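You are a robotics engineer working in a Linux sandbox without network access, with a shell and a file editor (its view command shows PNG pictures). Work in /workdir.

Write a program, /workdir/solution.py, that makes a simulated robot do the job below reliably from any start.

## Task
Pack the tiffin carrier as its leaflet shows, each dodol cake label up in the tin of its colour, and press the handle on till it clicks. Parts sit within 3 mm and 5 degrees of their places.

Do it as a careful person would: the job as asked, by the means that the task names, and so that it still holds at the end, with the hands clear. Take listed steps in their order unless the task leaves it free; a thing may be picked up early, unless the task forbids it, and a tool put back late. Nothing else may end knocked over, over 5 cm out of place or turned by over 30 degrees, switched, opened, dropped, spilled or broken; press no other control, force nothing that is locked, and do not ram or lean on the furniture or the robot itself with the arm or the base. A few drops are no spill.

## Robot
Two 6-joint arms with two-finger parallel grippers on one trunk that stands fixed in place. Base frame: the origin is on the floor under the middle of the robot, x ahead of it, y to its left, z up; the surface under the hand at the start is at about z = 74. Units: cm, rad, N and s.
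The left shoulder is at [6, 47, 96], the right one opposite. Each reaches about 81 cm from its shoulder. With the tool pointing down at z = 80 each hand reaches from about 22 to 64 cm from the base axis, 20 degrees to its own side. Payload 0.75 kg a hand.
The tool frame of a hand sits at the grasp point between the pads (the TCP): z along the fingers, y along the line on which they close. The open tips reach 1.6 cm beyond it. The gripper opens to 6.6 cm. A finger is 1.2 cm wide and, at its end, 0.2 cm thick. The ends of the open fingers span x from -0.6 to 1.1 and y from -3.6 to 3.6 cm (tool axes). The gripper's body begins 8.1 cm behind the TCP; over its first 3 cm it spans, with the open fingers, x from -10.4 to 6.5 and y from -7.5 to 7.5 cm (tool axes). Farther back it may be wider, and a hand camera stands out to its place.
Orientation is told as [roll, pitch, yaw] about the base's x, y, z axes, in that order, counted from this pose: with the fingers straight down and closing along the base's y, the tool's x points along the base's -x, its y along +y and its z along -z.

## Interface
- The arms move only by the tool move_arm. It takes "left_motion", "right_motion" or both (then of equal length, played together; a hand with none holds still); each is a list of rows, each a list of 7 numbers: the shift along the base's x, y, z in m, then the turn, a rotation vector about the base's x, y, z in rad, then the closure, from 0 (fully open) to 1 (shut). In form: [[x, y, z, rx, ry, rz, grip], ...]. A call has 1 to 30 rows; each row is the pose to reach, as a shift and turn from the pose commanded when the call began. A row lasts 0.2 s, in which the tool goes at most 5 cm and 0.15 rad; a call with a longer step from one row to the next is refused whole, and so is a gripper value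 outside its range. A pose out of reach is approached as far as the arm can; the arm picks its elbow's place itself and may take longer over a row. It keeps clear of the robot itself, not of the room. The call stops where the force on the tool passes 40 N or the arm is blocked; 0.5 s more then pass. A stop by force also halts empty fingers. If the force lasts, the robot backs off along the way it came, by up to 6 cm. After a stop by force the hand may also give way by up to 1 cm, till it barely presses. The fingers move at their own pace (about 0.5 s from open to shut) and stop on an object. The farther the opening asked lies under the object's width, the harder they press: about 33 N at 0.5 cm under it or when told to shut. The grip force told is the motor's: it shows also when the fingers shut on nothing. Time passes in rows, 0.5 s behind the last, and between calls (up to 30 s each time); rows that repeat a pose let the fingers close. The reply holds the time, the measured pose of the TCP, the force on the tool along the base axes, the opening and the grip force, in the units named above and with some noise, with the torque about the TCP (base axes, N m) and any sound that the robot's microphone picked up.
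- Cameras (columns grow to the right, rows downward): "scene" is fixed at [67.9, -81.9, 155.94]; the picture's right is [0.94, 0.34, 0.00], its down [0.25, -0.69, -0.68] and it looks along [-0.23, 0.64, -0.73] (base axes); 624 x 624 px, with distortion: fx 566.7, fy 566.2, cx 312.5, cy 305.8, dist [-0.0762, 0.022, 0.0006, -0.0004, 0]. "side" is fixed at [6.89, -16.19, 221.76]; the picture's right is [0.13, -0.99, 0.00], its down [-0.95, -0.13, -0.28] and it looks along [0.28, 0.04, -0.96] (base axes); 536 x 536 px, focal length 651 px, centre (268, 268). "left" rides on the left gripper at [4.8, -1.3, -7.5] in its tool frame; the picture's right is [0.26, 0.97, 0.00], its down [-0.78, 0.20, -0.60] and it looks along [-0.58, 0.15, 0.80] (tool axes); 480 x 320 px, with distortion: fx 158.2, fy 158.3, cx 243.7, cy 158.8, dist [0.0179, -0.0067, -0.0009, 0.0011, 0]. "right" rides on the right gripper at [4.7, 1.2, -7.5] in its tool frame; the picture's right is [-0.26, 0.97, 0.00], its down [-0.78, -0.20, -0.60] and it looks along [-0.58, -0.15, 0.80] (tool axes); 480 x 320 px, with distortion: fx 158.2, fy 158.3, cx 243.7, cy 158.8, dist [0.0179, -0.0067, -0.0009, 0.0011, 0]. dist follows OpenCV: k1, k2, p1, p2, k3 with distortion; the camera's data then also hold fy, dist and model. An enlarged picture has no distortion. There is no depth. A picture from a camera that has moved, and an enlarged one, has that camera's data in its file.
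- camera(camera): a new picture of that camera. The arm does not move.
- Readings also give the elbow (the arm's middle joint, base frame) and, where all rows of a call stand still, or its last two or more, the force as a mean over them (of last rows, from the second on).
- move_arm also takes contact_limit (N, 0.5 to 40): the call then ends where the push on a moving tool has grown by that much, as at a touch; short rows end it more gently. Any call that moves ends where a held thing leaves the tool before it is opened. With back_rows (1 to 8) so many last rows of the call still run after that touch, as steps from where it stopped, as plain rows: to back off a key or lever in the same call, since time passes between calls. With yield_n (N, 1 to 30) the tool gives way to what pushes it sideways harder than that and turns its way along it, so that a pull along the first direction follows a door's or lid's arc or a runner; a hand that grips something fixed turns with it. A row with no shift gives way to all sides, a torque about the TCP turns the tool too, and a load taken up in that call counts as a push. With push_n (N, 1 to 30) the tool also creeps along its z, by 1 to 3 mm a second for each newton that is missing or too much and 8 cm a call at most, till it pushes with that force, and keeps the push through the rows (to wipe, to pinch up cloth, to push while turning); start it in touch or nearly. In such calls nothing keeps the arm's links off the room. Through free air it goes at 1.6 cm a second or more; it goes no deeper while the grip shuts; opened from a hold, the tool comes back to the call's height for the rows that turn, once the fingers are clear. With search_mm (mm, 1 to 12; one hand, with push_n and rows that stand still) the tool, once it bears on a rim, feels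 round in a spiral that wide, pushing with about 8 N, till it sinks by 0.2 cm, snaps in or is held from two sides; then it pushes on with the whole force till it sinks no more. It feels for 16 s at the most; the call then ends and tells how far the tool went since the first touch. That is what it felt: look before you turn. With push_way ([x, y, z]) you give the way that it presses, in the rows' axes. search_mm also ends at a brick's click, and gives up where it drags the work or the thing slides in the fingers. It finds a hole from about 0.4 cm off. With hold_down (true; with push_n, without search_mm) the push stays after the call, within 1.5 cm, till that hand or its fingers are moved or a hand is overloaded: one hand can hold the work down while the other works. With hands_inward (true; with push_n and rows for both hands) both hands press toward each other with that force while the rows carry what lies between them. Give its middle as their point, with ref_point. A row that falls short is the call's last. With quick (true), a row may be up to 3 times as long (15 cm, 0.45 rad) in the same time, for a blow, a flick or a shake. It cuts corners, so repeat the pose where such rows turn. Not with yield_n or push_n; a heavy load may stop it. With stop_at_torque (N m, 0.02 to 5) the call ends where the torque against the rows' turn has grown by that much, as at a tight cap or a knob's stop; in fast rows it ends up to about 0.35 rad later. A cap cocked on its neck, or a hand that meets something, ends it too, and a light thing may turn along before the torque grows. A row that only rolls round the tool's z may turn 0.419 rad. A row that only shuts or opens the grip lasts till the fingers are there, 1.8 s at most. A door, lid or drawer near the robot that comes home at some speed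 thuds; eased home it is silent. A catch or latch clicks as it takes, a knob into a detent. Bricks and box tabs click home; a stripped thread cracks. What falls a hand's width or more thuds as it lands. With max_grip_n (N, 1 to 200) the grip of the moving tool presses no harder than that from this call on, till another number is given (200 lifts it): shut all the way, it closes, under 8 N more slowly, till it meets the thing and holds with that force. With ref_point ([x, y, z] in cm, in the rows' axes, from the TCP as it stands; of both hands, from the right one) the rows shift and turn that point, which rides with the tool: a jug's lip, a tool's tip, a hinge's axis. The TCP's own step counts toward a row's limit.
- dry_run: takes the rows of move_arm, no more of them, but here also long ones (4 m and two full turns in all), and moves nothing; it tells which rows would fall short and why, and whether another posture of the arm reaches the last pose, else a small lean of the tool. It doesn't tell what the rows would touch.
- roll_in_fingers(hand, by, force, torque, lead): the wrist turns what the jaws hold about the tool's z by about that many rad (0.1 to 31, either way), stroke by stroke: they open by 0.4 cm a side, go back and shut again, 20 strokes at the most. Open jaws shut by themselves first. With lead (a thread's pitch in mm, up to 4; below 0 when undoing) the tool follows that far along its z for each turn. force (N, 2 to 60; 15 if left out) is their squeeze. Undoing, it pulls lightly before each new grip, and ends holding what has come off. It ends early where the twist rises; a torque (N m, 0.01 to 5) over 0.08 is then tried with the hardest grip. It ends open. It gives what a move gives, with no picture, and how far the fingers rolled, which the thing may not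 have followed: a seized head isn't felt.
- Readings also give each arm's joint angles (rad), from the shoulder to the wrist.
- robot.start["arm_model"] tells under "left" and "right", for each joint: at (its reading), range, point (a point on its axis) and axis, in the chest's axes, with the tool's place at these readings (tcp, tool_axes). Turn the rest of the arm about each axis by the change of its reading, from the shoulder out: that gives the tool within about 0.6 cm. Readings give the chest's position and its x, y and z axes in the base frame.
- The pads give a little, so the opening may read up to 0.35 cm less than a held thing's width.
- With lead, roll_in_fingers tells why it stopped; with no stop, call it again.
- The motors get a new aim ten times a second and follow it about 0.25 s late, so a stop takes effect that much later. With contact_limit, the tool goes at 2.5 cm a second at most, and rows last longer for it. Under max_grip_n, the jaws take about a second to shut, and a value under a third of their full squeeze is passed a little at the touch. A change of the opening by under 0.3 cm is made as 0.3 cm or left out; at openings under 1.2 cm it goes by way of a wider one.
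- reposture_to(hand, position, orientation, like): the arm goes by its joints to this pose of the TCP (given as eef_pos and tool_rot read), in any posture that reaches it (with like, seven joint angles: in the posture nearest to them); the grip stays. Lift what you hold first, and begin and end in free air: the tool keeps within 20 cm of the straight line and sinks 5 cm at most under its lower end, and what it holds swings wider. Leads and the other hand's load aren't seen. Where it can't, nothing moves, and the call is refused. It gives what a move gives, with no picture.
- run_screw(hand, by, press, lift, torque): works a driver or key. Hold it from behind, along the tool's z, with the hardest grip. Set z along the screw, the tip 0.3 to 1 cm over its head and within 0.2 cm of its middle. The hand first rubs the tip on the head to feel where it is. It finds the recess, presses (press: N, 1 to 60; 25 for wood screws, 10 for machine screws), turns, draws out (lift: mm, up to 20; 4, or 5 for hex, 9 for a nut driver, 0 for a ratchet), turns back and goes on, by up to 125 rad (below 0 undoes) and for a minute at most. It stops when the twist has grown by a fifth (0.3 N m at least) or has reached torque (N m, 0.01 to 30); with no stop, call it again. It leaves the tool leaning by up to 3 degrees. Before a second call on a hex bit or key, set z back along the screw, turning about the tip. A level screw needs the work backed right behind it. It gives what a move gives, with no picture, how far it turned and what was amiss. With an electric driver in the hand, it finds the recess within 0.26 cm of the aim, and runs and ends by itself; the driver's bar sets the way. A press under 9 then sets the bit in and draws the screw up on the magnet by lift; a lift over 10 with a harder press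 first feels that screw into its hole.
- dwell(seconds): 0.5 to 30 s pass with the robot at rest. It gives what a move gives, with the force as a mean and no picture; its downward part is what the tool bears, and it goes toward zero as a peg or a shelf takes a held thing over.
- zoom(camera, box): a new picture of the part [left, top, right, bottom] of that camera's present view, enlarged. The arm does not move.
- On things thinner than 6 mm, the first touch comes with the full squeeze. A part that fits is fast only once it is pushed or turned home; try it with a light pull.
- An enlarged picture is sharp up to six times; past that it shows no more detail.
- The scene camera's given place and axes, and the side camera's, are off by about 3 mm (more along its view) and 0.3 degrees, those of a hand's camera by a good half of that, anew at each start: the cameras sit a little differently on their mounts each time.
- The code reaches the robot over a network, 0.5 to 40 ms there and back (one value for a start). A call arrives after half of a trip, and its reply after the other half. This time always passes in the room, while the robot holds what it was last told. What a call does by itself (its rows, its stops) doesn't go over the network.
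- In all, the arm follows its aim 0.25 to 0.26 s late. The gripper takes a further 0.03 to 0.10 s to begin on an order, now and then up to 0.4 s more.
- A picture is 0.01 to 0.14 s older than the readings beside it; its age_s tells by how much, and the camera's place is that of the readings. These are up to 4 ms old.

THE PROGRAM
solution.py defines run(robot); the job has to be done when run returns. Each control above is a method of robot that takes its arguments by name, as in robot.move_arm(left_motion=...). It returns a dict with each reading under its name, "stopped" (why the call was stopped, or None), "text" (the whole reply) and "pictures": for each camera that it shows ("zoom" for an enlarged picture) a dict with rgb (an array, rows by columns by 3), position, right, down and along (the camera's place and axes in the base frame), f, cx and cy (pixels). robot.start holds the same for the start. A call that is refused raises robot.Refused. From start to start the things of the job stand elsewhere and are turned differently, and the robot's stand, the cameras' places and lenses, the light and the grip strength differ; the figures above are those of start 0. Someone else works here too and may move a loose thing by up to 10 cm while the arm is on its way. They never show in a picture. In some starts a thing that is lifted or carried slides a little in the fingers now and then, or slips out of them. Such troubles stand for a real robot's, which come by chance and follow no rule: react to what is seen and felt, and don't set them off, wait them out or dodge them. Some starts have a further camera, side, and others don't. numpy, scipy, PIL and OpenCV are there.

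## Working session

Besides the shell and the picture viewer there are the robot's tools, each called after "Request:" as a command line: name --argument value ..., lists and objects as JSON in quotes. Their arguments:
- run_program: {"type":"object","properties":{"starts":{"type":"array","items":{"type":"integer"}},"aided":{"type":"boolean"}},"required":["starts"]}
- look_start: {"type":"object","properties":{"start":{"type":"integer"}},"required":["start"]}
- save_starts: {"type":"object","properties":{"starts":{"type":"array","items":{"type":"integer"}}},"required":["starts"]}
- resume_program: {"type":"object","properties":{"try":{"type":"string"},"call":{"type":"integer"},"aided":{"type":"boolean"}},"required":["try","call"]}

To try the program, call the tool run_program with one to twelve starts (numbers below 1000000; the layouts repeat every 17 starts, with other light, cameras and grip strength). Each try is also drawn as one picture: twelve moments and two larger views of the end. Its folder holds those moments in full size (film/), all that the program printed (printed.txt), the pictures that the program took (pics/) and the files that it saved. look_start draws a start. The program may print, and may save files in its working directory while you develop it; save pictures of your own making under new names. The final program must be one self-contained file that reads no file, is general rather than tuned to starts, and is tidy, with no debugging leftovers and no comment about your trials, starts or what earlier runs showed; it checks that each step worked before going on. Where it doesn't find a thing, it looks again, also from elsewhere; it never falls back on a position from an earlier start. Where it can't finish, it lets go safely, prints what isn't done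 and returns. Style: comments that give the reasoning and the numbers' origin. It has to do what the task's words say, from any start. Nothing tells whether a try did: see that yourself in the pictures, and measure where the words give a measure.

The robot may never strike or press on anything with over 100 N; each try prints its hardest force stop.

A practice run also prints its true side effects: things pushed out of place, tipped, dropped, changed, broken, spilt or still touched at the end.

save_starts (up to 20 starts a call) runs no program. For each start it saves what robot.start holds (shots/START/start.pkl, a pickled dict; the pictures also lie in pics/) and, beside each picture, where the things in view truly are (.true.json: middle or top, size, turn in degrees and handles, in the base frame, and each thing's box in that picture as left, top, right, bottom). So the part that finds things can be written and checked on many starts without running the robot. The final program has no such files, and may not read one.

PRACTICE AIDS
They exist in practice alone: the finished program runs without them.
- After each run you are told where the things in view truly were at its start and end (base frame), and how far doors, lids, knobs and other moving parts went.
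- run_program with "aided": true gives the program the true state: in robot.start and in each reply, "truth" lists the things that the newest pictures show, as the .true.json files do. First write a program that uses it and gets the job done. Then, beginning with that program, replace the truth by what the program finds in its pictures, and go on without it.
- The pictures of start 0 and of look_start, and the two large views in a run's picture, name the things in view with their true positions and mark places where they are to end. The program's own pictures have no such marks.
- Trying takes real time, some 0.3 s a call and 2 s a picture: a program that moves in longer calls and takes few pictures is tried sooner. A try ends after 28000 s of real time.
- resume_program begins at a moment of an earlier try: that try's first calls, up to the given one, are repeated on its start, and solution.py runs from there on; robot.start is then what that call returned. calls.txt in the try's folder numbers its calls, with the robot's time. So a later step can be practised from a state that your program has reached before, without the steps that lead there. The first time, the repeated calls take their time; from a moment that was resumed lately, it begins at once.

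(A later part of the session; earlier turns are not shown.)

```bash
cd /workdir; cat src/60_cell.py src/70_plan.py
```

```text
# ----------------------------------------------------------------------------
# What is known of the table, and the looks that keep it up to date
# ----------------------------------------------------------------------------

# Three overlapping squares cover all of the table that either arm can pick from.
TILES, TILE_REACH = [np.array([49, y, TABLE]) for y in (-42, -2, 38)], 26
TOOL_DOUBT = doubts(0.6, 0.6, 3 * DEG, 3 * DEG)  # "some millimetres and mostly 2 to 6 degrees"


class Cell:
    def __init__(self, robot):
        self.robot = robot
        self.left, self.right = self.arms = [Arm(robot, hand) for hand in ("left", "right")]
        self.left.other, self.right.other = self.right, self.left
        self.parts = {}  # the loose parts, and "base" for the carrier as far as it is packed
        self.boards, self.packed, self.area = [], (), None
        self.misses = []  # (kind, place) where a close look showed no such part

    @property
    def carrier(self):
        return self.parts["base"]

    @property
    def missing(self):
        return [name for name in ("base", *SEATS) if name not in self.parts and name not in self.packed]

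    def floor(self, points, margin):
        """The height of the surface under each set of points; NaN if a board's edge comes within margin."""
        height = np.full(points.shape[:-2], TABLE)
        for board in self.boards:
            outside = (np.abs(moved(inverse(board), points)[..., :2]) - BOARD[:2]).max(-1)
            height += np.where(outside.max(-1) < -margin, BOARD[2], np.where(outside.min(-1) < margin, np.nan, 0))
        return height

    def mark_area(self):
        """Only the boards and the strip between them are known to be table with nothing else on it."""
        known = [moved(board, KINDS["board"].shape.cloud) for board in self.boards]
        if len(known) < 2:
            known += [part.points for part in self.parts.values()]
        self.area = ConvexHull(np.vstack(known)[:, :2]).equations

    def beyond(self, points):
        """How far points stand out of the known area, away from the robot or to its sides.

        The leaflet begins 4.5 cm or more behind the boards and leans back by 27 degrees.
        """
        sides = self.area[self.area[:, 0] > -0.5]
        return (points[..., :2] @ sides[:, :2].T + sides[:, 2]).max(-1) - 3 - 0.4 * (points[..., 2] - TABLE)

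    def enlarge(self, camera, C, points, margin):
        """A picture of points with margin cm round them, by a camera that is thought to be at C."""
        whole = self.robot.start["pictures"][camera]
        size = np.array(whole["rgb"].shape[1::-1])
        c = moved(inverse(C), points)
        uv = whole["f"] * c[:, :2] / c[:, 2:].clip(1) + [whole["cx"], whole["cy"]]
        extent = np.ptp(uv, axis=0) + 2 * margin * whole["f"] / max(c[:, 2].mean(), 1)
        half = size / 2 * np.clip((extent / size).max(), 0.18, 1)  # it is sharp up to six times
        middle = np.clip((uv.min(0) + uv.max(0)) / 2, half, size - half)
        return self.robot.zoom(camera=camera, box=[int(k) for k in (*(middle - half), *(middle + half))])[
            "pictures"]["zoom"]

    def screened(self, view, points):
        """The view, told of the parts that may hide some of points."""
        aim, eye = points.mean(0), view.camera[:3, 3]
        radius = norm(points - aim, axis=1).max() + 2
        view.screen(*[part for part in self.parts.values() if from_segment(part.points, aim, eye).min() < radius])
        return view

    def fixed_view(self, camera, points, margin):
        return View(self.enlarge(camera, camera_pose(self.robot.start["pictures"][camera]), points, margin))

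    def hand_view(self, arm, points, margin, doubt=TOOL_DOUBT):
        view = View(self.enlarge(arm.hand, arm.tool @ arm.mount, points, margin), doubt, arm.read)
        view.T = view.prior = arm.tool
        view.screens.append((finger_shape(round(arm.opening, 1)), None, 0.15))
        return self.screened(view, points)

    def ground(self, view, part):
        """Fit a lying part to a view. It lies level unless a board's edge props it, with its middle off the board."""
        floor = float(self.floor(moved(part.T, part.footprint), 0.6))
        if self.floor(part.middle[None], 1.2) > TABLE:
            floor = TABLE + BOARD[2]
        part.level = not math.isnan(floor)
        if not part.level:
            for _ in range(2):
                sole = moved(part.T, part.footprint) - Z * part.sizes.rest * (part.kind == "handle")
                score = rest_on(view, part, part.T[2, 3] + (self.floor(sole[:, None], 0) - sole[:, 2]).max(), 0.15)
            return score
        score = rest_on(view, part, floor + part.sizes.rest, 0.05)
        level = part.flat(part.middle * [1, 1, 0] + Z * floor, yaw_of(part.T))
        part.level = len(self.boards) == 2 or norm(difference(level, part.T)[3:]) < 6 * DEG
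        if part.level:
            part.T = level
        return score

    def find_boards(self, looks):
        found = [(score, T, view) for view, middle, reach in looks
                 for score, T in leads(view, middle, reach, "board", KINDS["board"].shape)]
        for _, T, view in sorted(found, key=lambda lead: -lead[0]):
            if len(self.boards) < 2 and all(norm((T - other)[:2, 3]) > 2 * BOARD[1] for other in self.boards):
                board = Body(KINDS["board"].shape, upright([*T[:2, 3], TABLE + BOARD[2]], yaw_of(T)),
                             doubts(1.0, 0.01, 1e-5, 0.05))
                adjust([view], [board], 0.8)
                if name_of(view, "board", board.T) and match([view], board) > 0.3:
                    self.boards.append(board.T)

    def search(self, looks):
        """Find missing parts in looks, each a view with the middle and reach of what it shows."""
        found = []
        for kind in {name.split()[-1] for name in self.missing}:
            shape = {"base": carrier_shape(self.packed), "tin": BOWL}.get(kind, KINDS[kind].shape)
            for view, middle, reach in looks:
                for score, T in leads(view, middle, reach, kind, shape):
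                    misses = sum(k == kind and norm((p - T[:3, 3])[:2]) < 3 for k, p in self.misses)
                    found.append((score - 0.1 * misses, kind, T, view))
        for _, kind, T, view in sorted(found, key=lambda lead: -lead[0]):
            part = Part(kind, T)
            if (not any(name.endswith(kind) for name in self.missing)
                    or any(norm((other.middle - part.middle)[:2]) < 3.5 for other in self.parts.values())):
                continue
            if kind == "base":
                part.shape = carrier_shape(self.packed)
            _, part.T = find(view, part, 1.0, spin=math.pi / 2)
            part.name = name_of(view, kind, part.T)
            if part.name in self.missing and self.ground(view, part) > SEEN:
                self.parts[part.name] = part

    def track(self, part, view):
        """Refresh a part's pose from a fixed view, or drop the part if it plainly isn't there."""
        view.screens = []
        if self.screened(view, part.points).shows(part.points, part).mean() > 0.5:
            _, part.T = find(view, part, 1.5, spin=math.pi / 2)
            if name_of(view, part.kind, part.T) != part.name or self.ground(view, part) < SEEN:
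                del self.parts[part.name]
        view.screens = []

    def survey(self, camera="scene"):
        """With both arms parked: see that each part is where it was, and find those that aren't."""
        looks = [(self.fixed_view(camera, middle[None], TILE_REACH + 1), middle, TILE_REACH) for middle in TILES]
        if len(self.boards) < 2:
            self.find_boards(looks)
        for part in list(self.parts.values()):
            self.track(part, min(looks, key=lambda look: norm(look[1] - part.middle))[0])
        self.search(looks)
        if self.boards or self.parts:
            self.mark_area()
        #D dbg_parts(self, "survey")

    def inspect(self, part):
        """A picture of this part alone tells its tilt far better than the survey."""
        self.track(part, self.fixed_view("scene", part.points, 2.5))
        if part.name not in self.parts:
            raise Trouble(f"the {part.name} is not where the survey showed it")


# ----------------------------------------------------------------------------
# Planning: grasps, places, and what to move next
# ----------------------------------------------------------------------------
# Costs are reckoned in relays: 1 is as bad as picking a part up once more.

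PAD = 0.7  # the middle of the pads lies this far beyond the TCP
HOVER = 9.0  # from here a hand's camera sees all of a part, with room for it to lie 3 cm off
UPRIGHT_REACH = 56.0  # from the shoulder, for an upright tool at table height and hovering over it
# approach, held: the tool's pose in the part's axes before and after the fingers shut.
# width: what the opening may then read.
Grasp = namedtuple("Grasp", "approach held width cost")
Move = namedtuple("Move", "name arm grasp goal final cost")


def tool_axes(roll, lean=0):
    """Fingers down, rolled about the upright and leant about the closing line (degrees)."""
    return turn(Z * roll * DEG) @ DOWN @ turn(Y * lean * DEG)


def grasp_at(pad, R, width, cost, tip=np.zeros(3)):
    """The pads round the point pad. On a thin wall the tool may come in turned by the
    rotation vector tip, since the pads swing the part into line as they shut."""
    return Grasp(*(pose(Q, pad - PAD * Q[:, 2]) for Q in (turn(tip) @ R, R)), width, cost)


def wall_grasps(leans, final):
    """On a tin's wall, away from its lugs; tipped outward only, which lifts the tin's far side."""
    for where in (90, 270) if final else (45, 67, 90, 113, 135, 225, 247, 270, 293, 315):
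        for side, lean, tip in itertools.product((-90, 90), leans, (0,) if final else (0, 10, 20)):
            out = heading(where * DEG)
            yield grasp_at(WALL * out - 1.3 * math.cos(lean * DEG) * Z, tool_axes(where + side, lean),
                           (0.08, 0.9), abs(lean) / 130 + tip / 70, np.cross(Z, out) * tip * DEG)


def handle_grasps(leans, final):
    """On a handle that lies on either side: across its grip or, if only to move it, on its bar."""
    for roll, up, lean in itertools.product((0, 180), (-1, 1), leans):
        for slant in (0, 10, 20) if final else (0, -12, 12, 24):  # above 0 from the grip's side
            R = turn(X * up * (slant - 90) * DEG) @ tool_axes(roll, lean)
            # The grip's axis lies 0.95 over the table; the shut fingers end 0.1 over it, or higher.
            corner = 1.15 * abs(R[1, 1]) + 0.6 * abs(R[1, 0])
            beyond = min((0.85 - corner) / abs(R[1, 2]), 0.75)
            if beyond > 0.35:
                yield grasp_at(GRIP_HEIGHT * Z + (beyond - 0.9) * R[:, 2], R, (1.4, 2.1),
                               abs(lean) / 130 + abs(slant) / 80)
        for tip in () if final else (0, 15, 30):
            yield grasp_at(np.array([0, 0.35 * up, 0.2]), turn(X * -up * math.pi / 2) @ tool_axes(roll, lean),
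                           (0.08, 0.8), 0.1 + abs(lean) / 130 + tip / 90, X * -up * tip * DEG)


def round_grasps(kind, leans, final):
    """On the lid's knob, or across a cake: high up to pack it, since the fingers widen and the tin is narrow."""
    for roll, lean in itertools.product(range(0, 360, 15), leans):
        height, width = ((1.85 - abs(lean) / 130, (1.7, 2.4)) if kind == "lid"
                         else (-0.45 if final else -0.9, (5.0, 5.9)))
        yield grasp_at(Z * height, tool_axes(roll, lean), width, abs(lean) / 130)


@functools.cache
def grasps(kind, final):
    """The ways to hold a kind of part; final ones suit putting it in the carrier.

    A leaning tool reaches up to 15 cm farther, but only an upright one passes between the straps.
    """
    leans = (0,) if final else (0, -14, 14, -27, 27, -38, 38, -48, 48)
    found = (wall_grasps(leans, final) if kind in ("tin", "base") else
             handle_grasps(leans, final) if kind == "handle" else round_grasps(kind, leans, final))
    # The gripper's body must clear the part itself, and its fingers a base's straps.
    shape, points = gripper_shape(KINDS[kind].opening, 1), KINDS[kind].shape.cloud
    mirrored = gripper_shape(KINDS[kind].opening, -1)
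    points = points[points[:, 2] > 0.5] if kind == "base" else points
    return [grasp for grasp in found if all(hand_gap(hand, T, points, kind == "base") > 0.7
                                            for hand in (shape, mirrored) for T in grasp[:2])]


def hand_gap(shape, T, points, fingers=True):
    """The least distance, up to 9 cm, from a gripper at T to points."""
    local = moved(inverse(T), points)
    local = local[norm(local + 9 * Z, axis=1) < 20]
    return min(solid.distance(local).min(initial=9) for solid in shape.solids[0 if fingers else 2:])


def arm_gap(arm, shape, T, points):
    elbow, wrist, _ = arm.links(arm.solve(T))
    return min(hand_gap(shape, T, points), from_segment(points, elbow, wrist).min(initial=9) - FOREARM_RADIUS)


def by_cost(costs, most):
    """The indices of the lowest finite costs, in order."""
    finite = np.flatnonzero(np.isfinite(costs))
    return zip(*np.unravel_index(finite[np.argsort(costs.flat[finite], kind="stable")[:most]], costs.shape))


def entry_height(part):
    """How far over its seat a part is 2 cm clear of the straps' tips."""
    return STRAP_TOP + 2 - part.shape.cloud[:, 2].min() - SEATS[part.name]


class Planner:
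    """Chooses moves, on its own copy of the table.

    Where the base is set out, neither arm reaches over it with an upright tool.
    So it is first brought to a site within the right arm's reach; that arm
    packs, while the left one brings the tins over and watches from the side.
    """

    def __init__(self, cell, site=None):
        self.cell, self.left, self.right = cell, cell.left, cell.right
        self.parts = {name: copy.copy(part) for name, part in cell.parts.items()}
        self.carrier, self.steps, self.seats = self.parts["base"], list(SEATS)[len(cell.packed):], {}
        self.site = self.carrier.T[:3, 3] if site is None else site
        grid = corners(np.arange(20, 76, 1.5), np.arange(-66, 66, 1.5), [0])
        self.grid = grid[(grid[:, :2] @ cell.area[:, :2].T + cell.area[:, 2]).max(1) < -3]

    def others(self, *ignored):
        names = [part.name for part in ignored]
        return [part for part in self.parts.values() if part.name not in names]

    def overhang(self, arm, part, Ts):
        """For an array of tool poses, how much farther out than part the gripper stands."""
        points = moved(Ts, gripper_shape(part.sizes.opening, arm.side).hull.vertices)
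        return (self.cell.beyond(points).max(-1) - max(self.cell.beyond(part.points).max(), 0)).clip(0)

    def fits(self, arm, part, grasp, T, obstacles):
        """Whether the arm can come in to T along its fingers, clear of the table and of obstacles."""
        if not (arm.reaches(T) and arm.reaches(backed(T, HOVER))):
            return False
        shape = gripper_shape(part.sizes.opening, arm.side)
        if any(moved(T, solid.vertices)[:, 2].min() < TABLE + BOARD[2] + 1 for solid in shape.solids[2:]):
            return False
        for solid in finger_shape(grasp.width[0]).solids:  # a fingertip may just brush the surface
            tip = min(moved(T, solid.vertices), key=lambda p: p[2])
            if tip[2] < np.nan_to_num(self.cell.floor(tip[None], 0.3), nan=TABLE + BOARD[2]) - 0.15:
                return False
        points = np.vstack([np.zeros((0, 3))] + [other.points for other in obstacles])
        return all(arm_gap(arm, shape, backed(T, d), points) > 1.2 for d in (0, HOVER / 2, HOVER))

    def seat(self, part, grasp):
        """The cost and the pose of part in the carrier, turned to leave the gripper the most room."""
        key = part.name, part.round or id(grasp)
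        if key not in self.seats:
            carrier, options = self.carrier, [(np.inf, np.eye(4))]
            home = upright(carrier.T[:3, 3] + Z * SEATS[part.name], yaw_of(carrier.T))
            straps = carrier.points[carrier.shape.cloud[:, 2] > max(SEATS[part.name] + 2, 0.5)]
            points = np.vstack([straps] + [other.points for other in self.others(part, carrier)])
            shape = gripper_shape(part.sizes.opening, self.right.side)
            towards = unit((self.left.shoulder - home[:3, 3]) * [1, 1, 0])
            for yaw in range(0, 360, 6 if part.round else 180):
                tool = home @ pose(turn(Z * yaw * DEG)) @ grasp.held
                way = [shifted(tool, Z * h) for h in np.linspace(0, entry_height(part), 4)]
                if self.right.reaches(way[0]) and self.right.reaches(way[-1]):
                    gap = min(arm_gap(self.right, shape, T, points) for T in way)
                    in_view = max(0, (backed(tool, 10) - home)[:3, 3] @ towards)
                    if gap > 0.4:
                        options.append((self.right.effort(tool) + max(0, 1.8 - gap) + 0.1 * in_view, tool))
            self.seats[key] = min(options, key=lambda option: option[0])
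        cost, tool = self.seats[key]
        return cost, tool @ inverse(grasp.held)

    def direct(self, part, T, ignored=()):
        """The move that takes part from T straight into the carrier, if there is one."""
        table = grasps(part.kind, True)
        Ts = T @ np.array([grasp.approach for grasp in table])
        costs = self.right.effort(Ts) + [grasp.cost + self.seat(part, grasp)[0] for grasp in table]
        costs[self.overhang(self.right, Part(part.name, T), Ts) > 0.5] = np.inf
        for k, in by_cost(costs, len(table)):
            if self.fits(self.right, part, table[k], Ts[k], self.others(part, *ignored)):
                return Move(part.name, self.right, table[k], self.seat(part, table[k])[1], True, 0)
        return None

    def hampers(self, site, p, kind):
        """Whether a carrier at site is in the right arm's way to a part at p.

        The gripper's body spans up to 8 cm, and the forearm is lower than the straps for 22 cm.
        """
        p, site = p * [1, 1, 0], site * [1, 1, 0]
        elbow = p + 22 * unit((self.right.shoulder - p) * [1, 1, 0])
        return from_segment(site, p, elbow) < (16 if kind == "tin" else 13)

    def places(self, part, costs, yaws, kept):
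        """Poses for part at the grid's points, their costs, and where each other part is in the way.

        costs and yaws are told for each point; the parts in kept may not be moved aside.
        """
        finite = np.isfinite(costs)
        yaws = np.broadcast_to(yaws, (len(costs), np.shape(yaws)[-1]))[finite]
        spots, costs = (np.repeat(k[finite], yaws.shape[1], 0) for k in (self.grid, costs))
        Ts = upright(spots, yaws.ravel()) @ part.flat(np.zeros(3), 0)
        floors = self.cell.floor(moved(Ts, part.footprint), 0.9)
        costs = costs + 0.5 * np.isnan(floors)  # set on a board's edge, a part tips a little
        Ts[:, 2, 3] += np.nan_to_num(floors, nan=TABLE + BOARD[2])
        discs, blocked = moved(Ts, part.discs)[:, :, None, :2], {}
        for other in self.others(part):
            gap = (norm(discs - moved(other.T, other.discs)[:, :2], axis=-1).min((1, 2))
                   - part.sizes.span - other.sizes.span)
            blocked[other] = gap < 2.0
            price = np.inf if other in kept or other is self.carrier else 1.3
            costs = costs + 0.3 * np.exp(-gap.clip(0) / 3) + np.where(blocked[other], price, 0)
        return Ts, costs, blocked

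    def spots(self, part, costs, kept):
        if part is not self.carrier:
            costs = np.where(self.hampers(self.site, self.grid, part.kind), np.inf, costs)
        return self.places(part, costs, np.arange(0, 360, 15) * DEG, kept)

    def nearer(self, part, kept):
        """Places from which the right arm can take part with an upright tool."""
        right = self.right.distance(self.grid)
        reach = UPRIGHT_REACH + (WALL if part.kind in ("tin", "base") else 1)
        costs = np.where((right < reach) & (right > 28), 0.03 * (right - 52).clip(0), np.inf)
        return self.spots(part, costs, kept)

    def aside(self, part, kept, reserved):
        """Places away from the points reserved; best where the right arm alone reaches them."""
        right, left = self.right.distance(self.grid), self.left.distance(self.grid)
        costs = (1.0 * (right > UPRIGHT_REACH - 1) + 0.7 * ((left < 70) & (right < UPRIGHT_REACH + 12))
                 + 0.004 * norm((self.grid - part.middle)[:, :2], axis=1))
        room = part.sizes.span + np.ptp(part.discs[:, 0]) / 2 + 10  # 10: any other part's half length and a gap
        nearest = np.minimum(left, right)
        apart = norm((self.grid[:, None] - reserved)[..., :2], axis=-1).min(1)
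        costs[(nearest > UPRIGHT_REACH + 4) | (nearest < 28) | (apart < room)] = np.inf
        return self.spots(part, costs, kept)

    def holds(self, arm, part):
        """(arm, grasp, cost) with which the arm can pick part up: the cheapest six of each lean."""
        table, found = grasps(part.kind, False), {}
        Ts = part.T @ np.array([grasp.approach for grasp in table])
        costs = arm.effort(Ts) + 0.15 * self.overhang(arm, part, Ts) + [grasp.cost for grasp in table]
        for k, in by_cost(costs, len(table)):
            alike = found.setdefault(round(math.asin(abs(Ts[k, 2, 0])) / (12 * DEG)), [])
            if len(alike) < 6 and self.fits(arm, part, table[k], Ts[k], self.others(part)):
                alike.append((arm, table[k], costs[k]))
        return sum(found.values(), [])

    def relay(self, part, places, useful=None):
        """The cheapest move of part to one of places, and the parts that are in its way there."""
        holds = [hold for arm in self.cell.arms for hold in self.holds(arm, part)]
        (Ts, costs, blocked), useless = places, set()
        open_places, = np.nonzero(np.isfinite(costs))
        table = np.full((len(holds), len(Ts)), np.inf)
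        for row, (arm, grasp, cost) in zip(table, holds):
            row[open_places] = cost + costs[open_places] + arm.effort(Ts[open_places] @ grasp.held)
        for h, k in by_cost(table, 3000):
            (arm, grasp, cost), blockers = holds[h], [other for other in blocked if blocked[other][k]]
            if k not in useless and self.fits(arm, part, grasp, Ts[k] @ grasp.held, self.others(part, *blockers)):
                if useful is None or useful(part, Ts[k], blockers):
                    return Move(part.name, arm, grasp, Ts[k], False, 1 + cost), blockers
                useless.add(k)
        return None, []

    def way(self, part, reserved=(), useful=None):
        """The move that brings part nearer or, with points reserved, out of their way.

        If something lies on its best place, the move that clears that comes first.
        """
        kept = self.others() if len(reserved) > 1 else []
        while True:
            places = self.aside(part, kept, reserved) if reserved else self.nearer(part, kept)
            move, blockers = self.relay(part, places, useful)
            if not blockers:
                return move
            clearing = [self.way(other, [*reserved, move.goal[:3, 3]]) for other in blockers]
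            if all(clearing):
                return clearing[0]
            kept += [other for other, way in zip(blockers, clearing) if not way]

    def best_yaw(self, p):
        """The straps stand side by side as seen from the left arm."""
        return bearing(self.left.shoulder - p) + math.pi / 2

    def site_costs(self, p, slack):
        """For the carrier at points p. The right arm must reach over its straps, the left
        one must come near enough to watch, and there must be room for a tin where both reach."""
        shared = self.grid[(self.right.distance(self.grid) < UPRIGHT_REACH + 3) & (self.left.distance(self.grid) < 68)]
        room = (~self.hampers(p[:, None], shared, "tin")).sum(1)
        right, left = self.right.distance(p), self.left.distance(p)
        return np.where((right > 37 - slack) & (right < 50.5 + slack) & (left < 95 + slack) & (room > 6 - 3 * slack),
                        0.01 * np.abs(right - 45) + 0.04 * (left - 82).clip(0) + np.exp(-room / 20), np.inf)

    @property
    def sited(self):
        """Whether the carrier stands fit for packing; once packing has begun it is left where it is."""
        T, p = self.carrier.T, self.carrier.T[:3, 3]
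        return len(self.steps) < len(SEATS) or bool(
            tilt_of(T) < 2.5 * DEG and np.isfinite(self.site_costs(p[None], 2.0)[0])
            and abs(wrap(yaw_of(T) - self.best_yaw(p), math.pi)) < 30 * DEG
            and not any(self.hampers(p, other.middle, other.kind) for other in self.others(self.carrier)
                        if norm((p - self.site)[:2]) > 3))

    def next_move(self):
        if self.sited:
            self.site, part = self.carrier.T[:3, 3], self.parts[self.steps[0]]
            return self.direct(part, part.T) or self.way(part, useful=self.direct)
        here = np.where(norm((self.grid - self.site)[:, :2], axis=1) < 1, 0, np.inf)
        places = self.places(self.carrier, here, self.best_yaw(self.site) + DEG * np.r_[-18:19:9, 162:199:9], [])
        blockers = [other for other, where in places[2].items()
                    if where.all() or self.hampers(self.site, other.middle, other.kind)]
        if blockers:
            return next(filter(None, (self.way(other, [self.site]) for other in blockers)), None)
        move, blockers = self.relay(self.carrier, places)
        return move if move and not blockers else self.way(self.carrier)

    def rehearse(self, most):
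        """The cost of all that is left to do; infinite if it gets stuck or comes to more than most."""
        cost = 0
        while self.steps:
            move = self.next_move()
            if move is None or cost + move.cost > most:
                return np.inf
            cost += move.cost
            self.parts[move.name].T, self.seats = move.goal, {}
            if move.final:
                del self.parts[self.steps.pop(0)]
        return cost

    def choose_site(self):
        """The level site, of those that look best and lie 4 cm apart, whose rehearsal costs least."""
        costs = self.site_costs(self.grid, 0)
        costs[np.isnan(self.cell.floor(self.grid[:, None] + circle(RIM, 0), 0.9))] = np.inf
        looks = costs + sum(1.0 * self.hampers(self.grid, part.middle, part.kind) for part in self.others(self.carrier))
        best, site = 22, None  # no table has needed half as many relays
        for _ in range(20):
            k = looks.argmin()
            if looks[k] + 3 < best:  # the base and two tins at least have to be brought
                cost = costs[k] + Planner(self.cell, self.grid[k]).rehearse(best - costs[k])
                best, site = (cost, self.grid[k]) if cost < best else (best, site)
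            looks[norm(self.grid - self.grid[k], axis=1) < 4] = np.inf
        return site
```

```bash
cd /workdir; cat src/80_work.py; cat build.py tmp/dev.py tmp/ed.py; ls runs tmp
```

```text
# ----------------------------------------------------------------------------
# Doing the moves
# ----------------------------------------------------------------------------

LIFT = 3.5  # a part is lifted and lowered straight over this height
STILL = doubts(0.03, 0.03, 0.001, 0.001)  # of a camera that has not moved since its last picture


def standing(T):
    """The carrier's pose with any tipping taken out: a push on its straps rocks it on its foot."""
    return upright(moved(T, -TIN_HEIGHT * Z) + TIN_HEIGHT * Z, yaw_of(T))


def gates(part):
    """The heights over its seat at which a part is looked at, and how far off it may be there."""
    tips, top = STRAP_TOP - SEATS[part.name], entry_height(part)
    if part.kind == "cake":  # the fingers clear the tin's wall by 2 mm
        rim = -FLOOR + 1
        return [(h, 0.3) for h in np.linspace(top, rim, 1 + math.ceil((top - rim) / 6))[:-1]] + [
            (rim, 0.16), (1.0, 0.14)]
    if part.kind == "lid":  # its skirt has 1.6 mm of play in the rim
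        return [(top, 0.3), (2.2, 0.16), (SKIRT + 0.3, 0.1)]
    if part.kind == "handle":
        return [(top, 0.25), (tips + 0.4, 0.11)]
    # The wall clears the straps by 6 mm, and a lug's funnel takes in a tip that is 2.5 mm off.
    tips -= LUG_BOTTOM
    threaded = np.linspace(tips - 1.4, 1.0, 1 + math.ceil((tips - 2.4) / 3.5))
    return [(top, 0.25), (tips + 1.6, 0.2), (tips + 0.4, 0.12)] + [(h, 0.3) for h in threaded]


def misfit(part, goal):
    """How far part lies beside goal and over it, and by what angle it is tilted."""
    keys = np.outer([0] if part.round else [-STRAP, STRAP], X) - Z * CAKE_HEIGHT * (part.kind == "cake")
    off = moved(part.T, keys) - moved(goal, keys)
    return (norm(off[:, :2], axis=1).max(), off[:, 2].mean(),
            math.acos(np.clip(part.T[:3, 2] @ goal[:3, 2], -1, 1)))


def offness(part, goal):
    """One measure of a held part's misfit, in cm; its height and tilt matter less than its place."""
    beside, over, tilt = misfit(part, goal)
    return beside if part.kind == "cake" and abs(over) < 0.6 else max(beside, abs(over) / 3, 3 * tilt)


class Packer(Cell):
    def obstacles(self, arm):
        return np.vstack([arm.other.points] + [part.points for part in self.parts.values() if part is not arm.load])

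    def room(self, arm, T, points):
        """The least room round the hand, its load and the forearm at T."""
        outline, gap = moved(T, arm.shape.hull.vertices), arm_gap(arm, arm.shape, T, points)
        if arm.load:
            hull = arm.load.shape.hull
            outline = np.vstack([outline, moved(T @ arm.hold, hull.vertices)])
            gap = min(gap, hull.distance(moved(inverse(T @ arm.hold), points)).min())
        if self.area is not None:
            gap = min(gap, max(3 - self.beyond(outline).max(), 1.5))
        return min(gap, outline[:, 2].min() - TABLE - BOARD[2] + 1)

    def travel(self, arm, goal):
        """Go to goal by the shortest of some routes that keeps 3.5 cm off everything, or comes nearest to that."""
        def via(T, height, radius):
            T = shifted(T, Z * max(height - T[2, 3], 0))
            inward = unit((arm.shoulder - T[:3, 3]) * [1, 1, 0])
            T = shifted(T, inward * max(arm.distance(T[:3, 3]) - radius, 0))
            return shifted(T, inward * 1.2 * max(arm.stretch(T) - STRETCH, 0))

        start, points, routes = arm.tool, self.obstacles(arm), []
        ends = min(self.room(arm, T, points) for T in (start, goal))
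        for height, radius in itertools.product((0, 85, 91, 98, 104), (99, 48, 38)):
            a, b = via(start, height, radius), via(goal, height, radius)
            path = arm.line(a) + arm.sweep(b, start=a) + arm.line(goal, start=b)
            rooms = np.array([self.room(arm, T, points) for T in path])
            unreached = sum(not arm.reaches(T, STRETCH + 1.5, 0.02) for T in path)
            routes.append((((3.5 - rooms).clip(0) ** 2).sum() + unreached + 0.05 * len(path), rooms.min(), path))
        _, least, path = min(routes, key=lambda route: route[0])
        #D dbg(f"  travel {arm.hand} n={len(path)} least={least:.1f} ends={ends:.1f} top={max(T[2,3] for T in path):.0f} to {goal[:3,3].round(1)}")
        if least < min(ends, 1.0) - 0.5:
            raise Trouble(f"the {arm.hand} arm has no clear way")
        arm.follow(path)
        arm.recall(goal)

    def park(self):
        """Both hands go back beside the trunk, out of the fixed cameras' view."""
        for arm in self.arms:
            goal = pose(turn(Z * -0.9 * arm.side) @ DOWN, [11, 20 * arm.side, 104])
            if norm((arm.read - goal)[:3, 3]) > 3:
                self.travel(arm, goal)
            if arm.closure and not arm.load:
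                arm.grip(FULL_OPENING)

    def sight(self, arm, part, reach):
        """Look at a lying part from over it; that tells where the tool truly is."""
        view = self.hand_view(arm, part.points, reach)
        score, T = find(view, part, reach + 0.5, 0.08)
        #D dbg(f"  sight {part.name} {score:.2f} d={fmt(difference(part.T,T))}")
        if score < SEEN + 0.05 or norm((T - part.T)[:3, 3]) > reach + 1:
            self.misses.append((part.kind, part.T[:3, 3]))
            del self.parts[part.name]
            raise Trouble(f"the {arm.hand} hand's camera does not show the {part.name} where it was")
        view.T = part.T @ inverse(T) @ view.T
        part.prior, part.doubt = part.T, part.doubts(0.6, 2 * DEG)
        if part.level:
            part.doubt[2:5] = 0.05, 0.3 * DEG, 0.3 * DEG
        adjust([view], [part], 0.15, 4)
        arm.learn(view.T)
        #D dbg(f"     err={fmt(arm.error)} {vs(part)}")

    def grasp(self, arm, part, grasp):
        """Come in along the fingers, looking twice, and shut them on the part."""
        self.travel(arm, backed(part.T @ grasp.approach, HOVER))
        arm.grip(FULL_OPENING)
        for distance, reach in ((HOVER, 3.0), (4.0, 1.0)):
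            arm.settle(backed(part.T @ grasp.approach, distance), 0.3, 2)
            self.sight(arm, part, reach)
        arm.grip(part.sizes.opening)
        arm.settle(backed(part.T @ grasp.approach, 2.2), 0.15, 2)
        arm.go(part.T @ grasp.approach, 1.0)
        #D dbg(f"  at grasp d={fmt(difference(part.T@grasp.approach,arm.tool))}")
        arm.grip(0, part.sizes.force)
        #D dbg(f"  opening {arm.opening} force {self.robot.log[-1][2][arm.hand+'_finger_force']}")
        if not grasp.width[0] < arm.opening < grasp.width[1]:
            raise Trouble(f"the fingers shut to {arm.opening} cm, so not on the {part.name}")

    def pick(self, arm, part, grasp):
        self.grasp(arm, part, grasp)
        self.taken = grasp, part.T
        arm.load, arm.hold, part.level = part, inverse(grasp.held), False
        arm.go(shifted(arm.tool, LIFT * Z), 1.0)
        self.check_hold(arm)

    def check_hold(self, arm):
        """See by the hand's own camera that the part is in the fingers, and how."""
        part, view = arm.load, self.hand_view(arm, arm.load.points, 1.5)
        score, T = find(view, part, 1.5, 0.1)
        #D dbg(f"  hold {part.name} {score:.2f} d={fmt(difference(part.T,T))} {vs(part)}")
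        if score < SEEN or norm((T - part.T)[:3, 3]) > 2:
            arm.load = None
            del self.parts[part.name]
            raise Trouble(f"the {part.name} is not in the fingers")
        part.T, arm.hold = T, inverse(view.T) @ T

    def tool_for(self, arm, grasp, goal):
        """The tool's pose that brings its load to goal. A cake that hangs a little
        askew is left so, with its lowest edge at goal: it settles when it is let go."""
        if arm.load.kind != "cake":
            return goal @ inverse(arm.hold)
        R, bottom = (goal @ grasp.held)[:3, :3], -CAKE_HEIGHT * Z
        dip = CAKE_RADIUS * norm((R @ arm.hold[:3, 2])[:2])
        return pose(R, moved(goal, bottom) + dip * Z - R @ moved(arm.hold, bottom))

    def put(self, arm, grasp, goal):
        part = arm.load
        self.travel(arm, shifted(self.tool_for(arm, grasp, goal), LIFT * Z))
        self.check_hold(arm)
        tool = self.tool_for(arm, grasp, goal)
        arm.settle(shifted(tool, 1.5 * Z), 0.2, 3)
        # The tool's height is known to a few millimetres, and the arm gives 1 mm for each newton.
        arm.go(shifted(tool, Z * (0.1 if part.kind == "cake" else -0.25)), 0.5)
        #D dbg(f"  put d={fmt(difference(tool,arm.tool))}")
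        arm.load, part.T = None, goal
        arm.grip(part.sizes.opening)
        arm.go(backed(arm.tool, 6), 1.5)

    def observer_pose(self):
        """Where the left hand's camera sees both straps side by side, from 20 to 30 cm off."""
        left, axis = self.left, self.carrier.T[:3, 3]
        towards = bearing(left.shoulder - axis)
        towards += wrap(yaw_of(self.carrier.T) + math.pi / 2 - towards, math.pi)
        sight, poses, costs = unit([-0.33, 0.1, 0.94]), [], []  # it looks past the fingers that way
        for distance, height, aside in itertools.product((23, 26, 29, 33), (107, 103), (0, -15, 15, -30, 30)):
            eye = axis * [1, 1, 0] + distance * heading(towards + aside * DEG) + height * Z
            look = unit(axis + 11 * Z - eye)
            for roll in np.arange(0, 360, 20) * DEG:
                R = turn(look * roll) @ swing(sight, look)
                poses.append(pose(R, eye - R @ left.mount[:3, 3]))
                costs.append(0.06 * distance - 0.02 * height + abs(aside) / 100)
        points = self.obstacles(left)
        for k, in by_cost(left.effort(np.array(poses)) + costs, len(poses)):
            if left.reaches(poses[k]) and self.room(left, poses[k], points) > 2.9:
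                return poses[k]
        raise Trouble("the left hand's camera cannot get a view of the carrier")

    def watch(self, part, first=False):
        """Fit the carrier, the part and both tools to a picture from each hand."""
        left, right, carrier, reach = self.left, self.right, self.carrier, 3.5 if first else 1.0
        if right.load:
            part.T = right.tool @ right.hold
        far = self.hand_view(left, np.vstack([carrier.points, part.points]), reach, TOOL_DOUBT if first else STILL)
        top = carrier.points[norm(carrier.points - part.T[:3, 3], axis=1) < 9]
        near = self.hand_view(right, np.vstack([top, part.points]), 1.5, TOOL_DOUBT / (1 if first else 2))
        far.screens.append((right.shape, near, 0.2))
        carrier.prior, carrier.doubt = standing(carrier.T), doubts(0.3, 0.05, 0.5 * DEG, 2 * DEG)
        part.prior, part.doubt = part.T, part.doubts(0.6, 4 * DEG)
        free = far, near, carrier, part

        def fitted(poses):
            for item, T in zip(free, poses):
                item.T = T
            adjust([far, near], [carrier, part], 0.25)
            return [match([view], body) for view in (far, near) for body in (carrier, part)], [k.T for k in free]

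        # Edges are only caught from 2 mm off, so beside what was expected two fresh starts are
        # tried: the right tool placed by the part as the left hand sees it, and by the carrier.
        starts = [[item.T for item in free]]
        seen = find(far, carrier, reach, 0.04)[1]
        if first:
            far.T = carrier.T @ inverse(seen) @ far.T
        else:
            carrier.T = seen
        hold = inverse(near.T) @ find(near, part, 1.0)[1]
        by_part = find(far, part, min(reach, 2))[1] @ inverse(hold)
        by_carrier = carrier.T @ inverse(find(near, carrier, min(reach, 2), 0.025)[1]) @ near.T
        starts += [[far.T, tool, carrier.T, tool @ hold] for tool in (by_part, by_carrier)]
        fits = [fitted(poses) for poses in starts]
        scores, poses = max(fits, key=lambda fit: sum(fit[0]) + 0.02 * (fit is fits[0]))
        for item, T in zip(free, poses):
            item.T = T
        #D dbg(f"   watch {np.round(100*np.array(scores)).astype(int)} {np.argmax([sum(f[0]) for f in fits])} dt={norm(difference(near.prior,near.T)[:3]):.2f} {vs_rel(part,carrier)}"); dbg_watch(far,near,carrier,part)
        for body, score in ((carrier, max(scores[0], scores[2]) + 0.05), (part, max(scores[1], scores[3]))):
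            if score < SEEN:
                raise Trouble(f"the hands' cameras lost sight of the {body.name}")
        left.learn(far.T)
        right.learn(near.T)
        right.hold = inverse(near.T) @ part.T
        #D return scores

    def insert(self, part, grasp, seat):
        """Lower the held part into the carrier, correcting by sight at each gate."""
        arm, seat = self.right, inverse(standing(self.carrier.T)) @ seat

        def goal(height):
            return shifted(standing(self.carrier.T) @ seat, Z * height)

        stops = gates(part)
        self.travel(arm, self.tool_for(arm, grasp, goal(stops[0][0])))
        self.travel(self.left, self.observer_pose())
        self.watch(part, first=True)
        k = tries = 0
        for _ in range(len(stops) + 20):
            height, tolerance = stops[k]
            threaded = part.kind == "tin" and k > 2
            for _ in range(1 if threaded else 8):  # against the straps, correcting would only wind the arm up
                arm.go(self.tool_for(arm, grasp, goal(height)), 1.0)
                if offness(part, goal(height)) < 0.7 * tolerance:
                    break
            self.watch(part)
            beside, over, tilt = misfit(part, goal(height))
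            #D dbg(f"  gate {k} h={height:.1f} n={_+1} {beside:.2f} {over:.2f} t{tilt/DEG:.1f} c{tilt_of(self.carrier.T)/DEG:.1f}")
            if threaded and (over > 0.7 or tilt > 7 * DEG):  # caught on a strap
                k, tries = k - 1, 0
            elif offness(part, goal(height)) < tolerance * (1 + tries / 4):
                k, tries = k + 1, 0
            else:
                tries += 1
            if k == len(stops):
                break
        else:
            raise Trouble(f"the {part.name} does not line up with the carrier")
        arm.go(self.tool_for(arm, grasp, goal(0 if part.kind in ("cake", "handle") else -0.2)), 0.4)
        #D dbg(f"  down {np.round(misfit(part,goal(0)),2)}")
        arm.load, part.T = None, goal(0)
        arm.grip(arm.opening + 0.55 if part.kind == "cake" else part.sizes.opening)
        arm.go(backed(arm.tool, 2), 0.7)
        self.withdraw(arm)
        self.watch(part)
        found = misfit(part, goal(0))
        #D dbg(f"  released {np.round(found,2)} {vs(part)} {vs(self.carrier)}")
        return found

    def withdraw(self, arm):
        """Take the tool, with what it may hold, straight out from between the straps."""
        low = moved(arm.tool, arm.shape.hull.vertices)
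        if arm.load:
            low = np.vstack([low, arm.load.points])
        if norm((low - self.carrier.T[:3, 3])[:, :2], axis=1).min() < STRAP + 2:
            rise = self.carrier.T[2, 3] + STRAP_TOP + 2 - low[:, 2].min()
            if arm.tool[2, 2] > -0.7 and not arm.load:  # a level tool is drawn back instead
                arm.go(backed(arm.tool, 5), 1.5)
            elif rise > 0:
                arm.go(shifted(arm.tool, rise * Z), 1.5)

    def press_handle(self, handle):
        """Take the perched handle from above, push till it clicks, and try it with a light pull."""
        arm = self.right
        options = [grasp_at(GRIP_HEIGHT * Z, tool_axes(roll), (1.4, 2.1), 0) for roll in (0, 180)]
        grasp = min(options, key=lambda option: arm.effort(handle.T @ option.held))
        self.grasp(arm, handle, grasp)
        for force in (10, 20, 30):
            reply = arm.follow([arm.tool], 10, push_n=force)
            #D self.watch(handle); dbg(f"  press {force} {self.robot.heard()} f={reply['right_wrist_force']} z={arm.read[2,3]:.2f} rel={(inverse(self.carrier.T)@handle.T)[:3,3].round(2)}")
            if "click" in reply["text"]:
                break
        arm.grip(handle.sizes.opening)
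        arm.go(backed(arm.tool, 6), 1.5)

    def pack(self, part, grasp, seat):
        self.pick(self.right, part, grasp)
        self.withdraw(self.right)
        beside, over, tilt = self.insert(part, grasp, seat)
        if part.kind == "handle":
            self.press_handle(part)
        elif max(beside, abs(over)) > 0.25 or tilt > 4 * DEG:
            print(f"The {part.name} lies {10 * beside:.1f} mm beside and {10 * over:.1f} mm over its place.")
        del self.parts[part.name]
        self.packed += (part.name,)
        self.carrier.shape = carrier_shape(self.packed)
        print(f"Packed the {part.name}.")

    def let_go(self, arm):
        """After trouble: set a load back where it came from, or open and back away."""
        if arm.load:
            self.withdraw(arm)
            self.put(arm, *self.taken)
        elif arm.closure or arm.tool[2, 3] < TABLE + 8:
            if arm.closure == 1:
                arm.grip(min(arm.opening + 2.5, FULL_OPENING))
            arm.go(backed(arm.tool, 5), 1.5)
        self.withdraw(arm)

    def step(self, site):
        move = Planner(self, site).next_move()
        if move:
            self.inspect(self.parts[move.name])
            move = Planner(self, site).next_move()
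        if not move:
            raise Trouble("found no way to move the next part")
        part = self.parts[move.name]
        #D dbg(f"MOVE {move.name} {move.arm.hand} final={move.final} lean={math.acos(-(part.T@move.grasp.approach)[2,2])/DEG:.0f} level={part.level} {part.T[:3,3].round(1)} -> {move.goal[:3,3].round(1)} {vs(part)}")
        if move.final:
            self.pack(part, move.grasp, move.goal)
        else:
            self.pick(move.arm, part, move.grasp)
            self.put(move.arm, move.grasp, move.goal)


def run(robot):
    packer, site, troubles = Packer(robot), None, 0
    while troubles < 4:
        try:
            for arm in reversed(packer.arms):
                if troubles:
                    packer.let_go(arm)
            packer.park()
            if len(packer.packed) == len(SEATS):
                return
            packer.survey()
            if packer.missing:
                raise Trouble(f"missing {packer.missing}")
            if site is None:
                site = Planner(packer).choose_site()
            packer.step(site)
        except Trouble as trouble:
            #D dbg(f"TROUBLE {trouble}")
            print(trouble)
            troubles += 1
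import glob,sys,re
s=''.join(open(f).read() for f in sorted(glob.glob('/workdir/src/*.py')))
if 'final' in sys.argv: s=re.sub(r'^ *#D .*\n','',s,flags=re.M)
else:
    s=s.replace('#D ','')+open('/workdir/tmp/dev.py').read()
    for extra in sys.argv[1:]: s+=open(extra).read()
compile(s,'solution.py','exec');open('/workdir/solution.py','w').write(s);print(len(s.split('\n')),'lines')


import pickle, traceback, time, re
TRUTH = {}
class Rec:
    """records all calls"""
    def __init__(s, robot):
        s._r = robot; s.start = robot.start; s.Refused = robot.Refused; s.log = [('start', {}, robot.start)]; s.sounds = []; s.n = 0
    def __getattr__(s, n):
        def f(**kw):
            r = getattr(s._r, n)(**kw); s.log.append((n, kw, dict(r, pictures={c: dict(p, rgb=cv2.imencode('.png', p['rgb'])[1].tobytes()) for c, p in r.get('pictures', {}).items()}))); s.n += 1
            TRUTH.update({t['name']: t for t in r.get('truth', [])})
            extra = [l for l in r['text'].split('\n') if n != 'zoom' and not re.match(r'(time|left_|right_|chest|left joints|right joints)', l)]
            if extra: s.sounds += extra; dbg('  ## ' + ' / '.join(extra)[:300])
            return r
        return f
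    def heard(s):
        o, s.sounds = s.sounds, []; return len(o)
    def tag(s, name, **kw): s.log.append(('tag', dict(name=name, **kw), {}))
    def save(s): pickle.dump(s.log, open('log.pkl', 'wb'))
DBG = []; REC = [None]
def dbg(t): DBG.append('%3d %s' % (REC[0].n if REC[0] else 0, t))
def fmt(d): return '(%.2f %.2f %.2f|%.1f %.1f %.1f)' % (*d[:3], *(d[3:] / DEG))
def true_name(n): return dict(base='green tiffin tin', lid='tiffin lid', handle='tiffin handle').get(n) or n.replace(' tin', ' tiffin tin').replace(' cake', ' dodol cake')
OFF = dict(base=-5.45, tin=2.25, cake=1.3, lid=-.8, handle=-2.45)
def centre(p): return p.T[:3, 3] - OFF[p.kind] * p.T[:3, 2]
def vs(p):
    t = TRUTH.get(true_name(p.name))
    if not t: return ''
    return 'vs[%.1f %.1f %.1f t%.0f/%d y%.0f]' % (*(centre(p) - t['centre']), tilt_of(p.T) / DEG, t['tilt'], 0 if p.round else wrap(yaw_of(p.T) / DEG - t['yaw'], 180))
def vs_rel(p, c):
    t, u = TRUTH.get(true_name(p.name)), TRUTH.get(true_name('base'))
    if not (t and u): return ''
    return 'rel[%.2f %.2f %.2f t%d/%d y%.0f]' % (*(centre(p) - centre(c) - t['centre'] + u['centre']), t['tilt'], u['tilt'], 0 if p.round else wrap((yaw_of(p.T) - yaw_of(c.T)) / DEG - t['yaw'] + u['yaw'], 180))
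def dbg_parts(cell, what):
    if REC[0]: REC[0].tag(what, parts={n: p.T for n, p in cell.parts.items()}, boards=list(cell.boards), packed=cell.packed, truth=dict(TRUTH))
    bad = [f'{n} {vs(p)}' for n, p in cell.parts.items() if true_name(n) in TRUTH and norm(centre(p) - TRUTH[true_name(n)]['centre']) > 1.3]
    dbg(f'{what}: boards={len(cell.boards)} missing={cell.missing} {bad or ""}')
def dbg_watch(far, near, carrier, part):
    if REC[0]: REC[0].tag('watch', far=far.camera, near=near.camera, tool=near.T, carrier=carrier.T, part=part.T, pname=part.name, truth=dict(TRUTH))
real_run = run
def run(robot):
    REC[0] = robot = Rec(robot); t0 = time.process_time()
    try: real_run(robot)
    except Exception:
        dbg(traceback.format_exc()); print(traceback.format_exc()[-400:])
    finally:
        dbg('cpu %.0f mem %d' % (time.process_time() - t0, __import__('resource').getrusage(0).ru_maxrss // 1024)); open('dbg.txt', 'w').write('\n'.join(DBG) + '\n'); robot.save()
def sub(f,a,b):
    f='/workdir/src/'+[g for g in __import__('os').listdir('/workdir/src') if g.startswith(str(f))][0]
    s=open(f).read();assert s.count(a)==1,(f,s.count(a),a);open(f,'w').write(s.replace(a,b))
def subdef(f,name,new):
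    """replace a whole def (top level or method)"""
    import re
    f='/workdir/src/'+[g for g in __import__('os').listdir('/workdir/src') if g.startswith(str(f))][0]
    L=open(f).read().split('\n');i=[k for k,l in enumerate(L) if re.match(r'( {4})?def %s[(]'%name,l)];assert len(i)==1,(name,i);i=i[0]
    ind=len(L[i])-len(L[i].lstrip());j=i+1
    while j<len(L) and (not L[j].strip() or len(L[j])-len(L[j].lstrip())>ind): j+=1
    while not L[j-1].strip(): j-=1
    L[i:j]=new.strip('\n').split('\n') if new else []
    open(f,'w').write('\n'.join(L))
runs:
002_start13
003_start13
004_start13
005_start13
006_start20
006_start21
006_start22
007_start15
008_start0
008_start10
008_start12
008_start2
008_start6
008_start9
009_start0
009_start2
010_start0
010_start16
011_start16
012_start0
012_start11
012_start16

tmp:
a1.py
a2.py
a3.py
a4.py
a5.py
a6.py
a7.py
a8.py
b1.py
b2.py
b3.py
b4.py
b5.py
b6.py
b7.py
b8.py
b9.py
base0.py
c1.py
c2.py
c3.py
c4.py
cal.pkl
d.sh
dev.py
dims.pkl
e1.py
ed.py
hs.py
hw.py
k2.py
kin.py
lay.py
ld.py
lib.py
m1.png
m2.png
m3.png
mont.py
mv.py
o1.txt
o2.txt
p1.py
p2.py
p3.py
par.sh
pp.sh
replay.py
s.py
shapes_cal.py
sol_012.py
st.py
tr.py
w.py
x1.py
```

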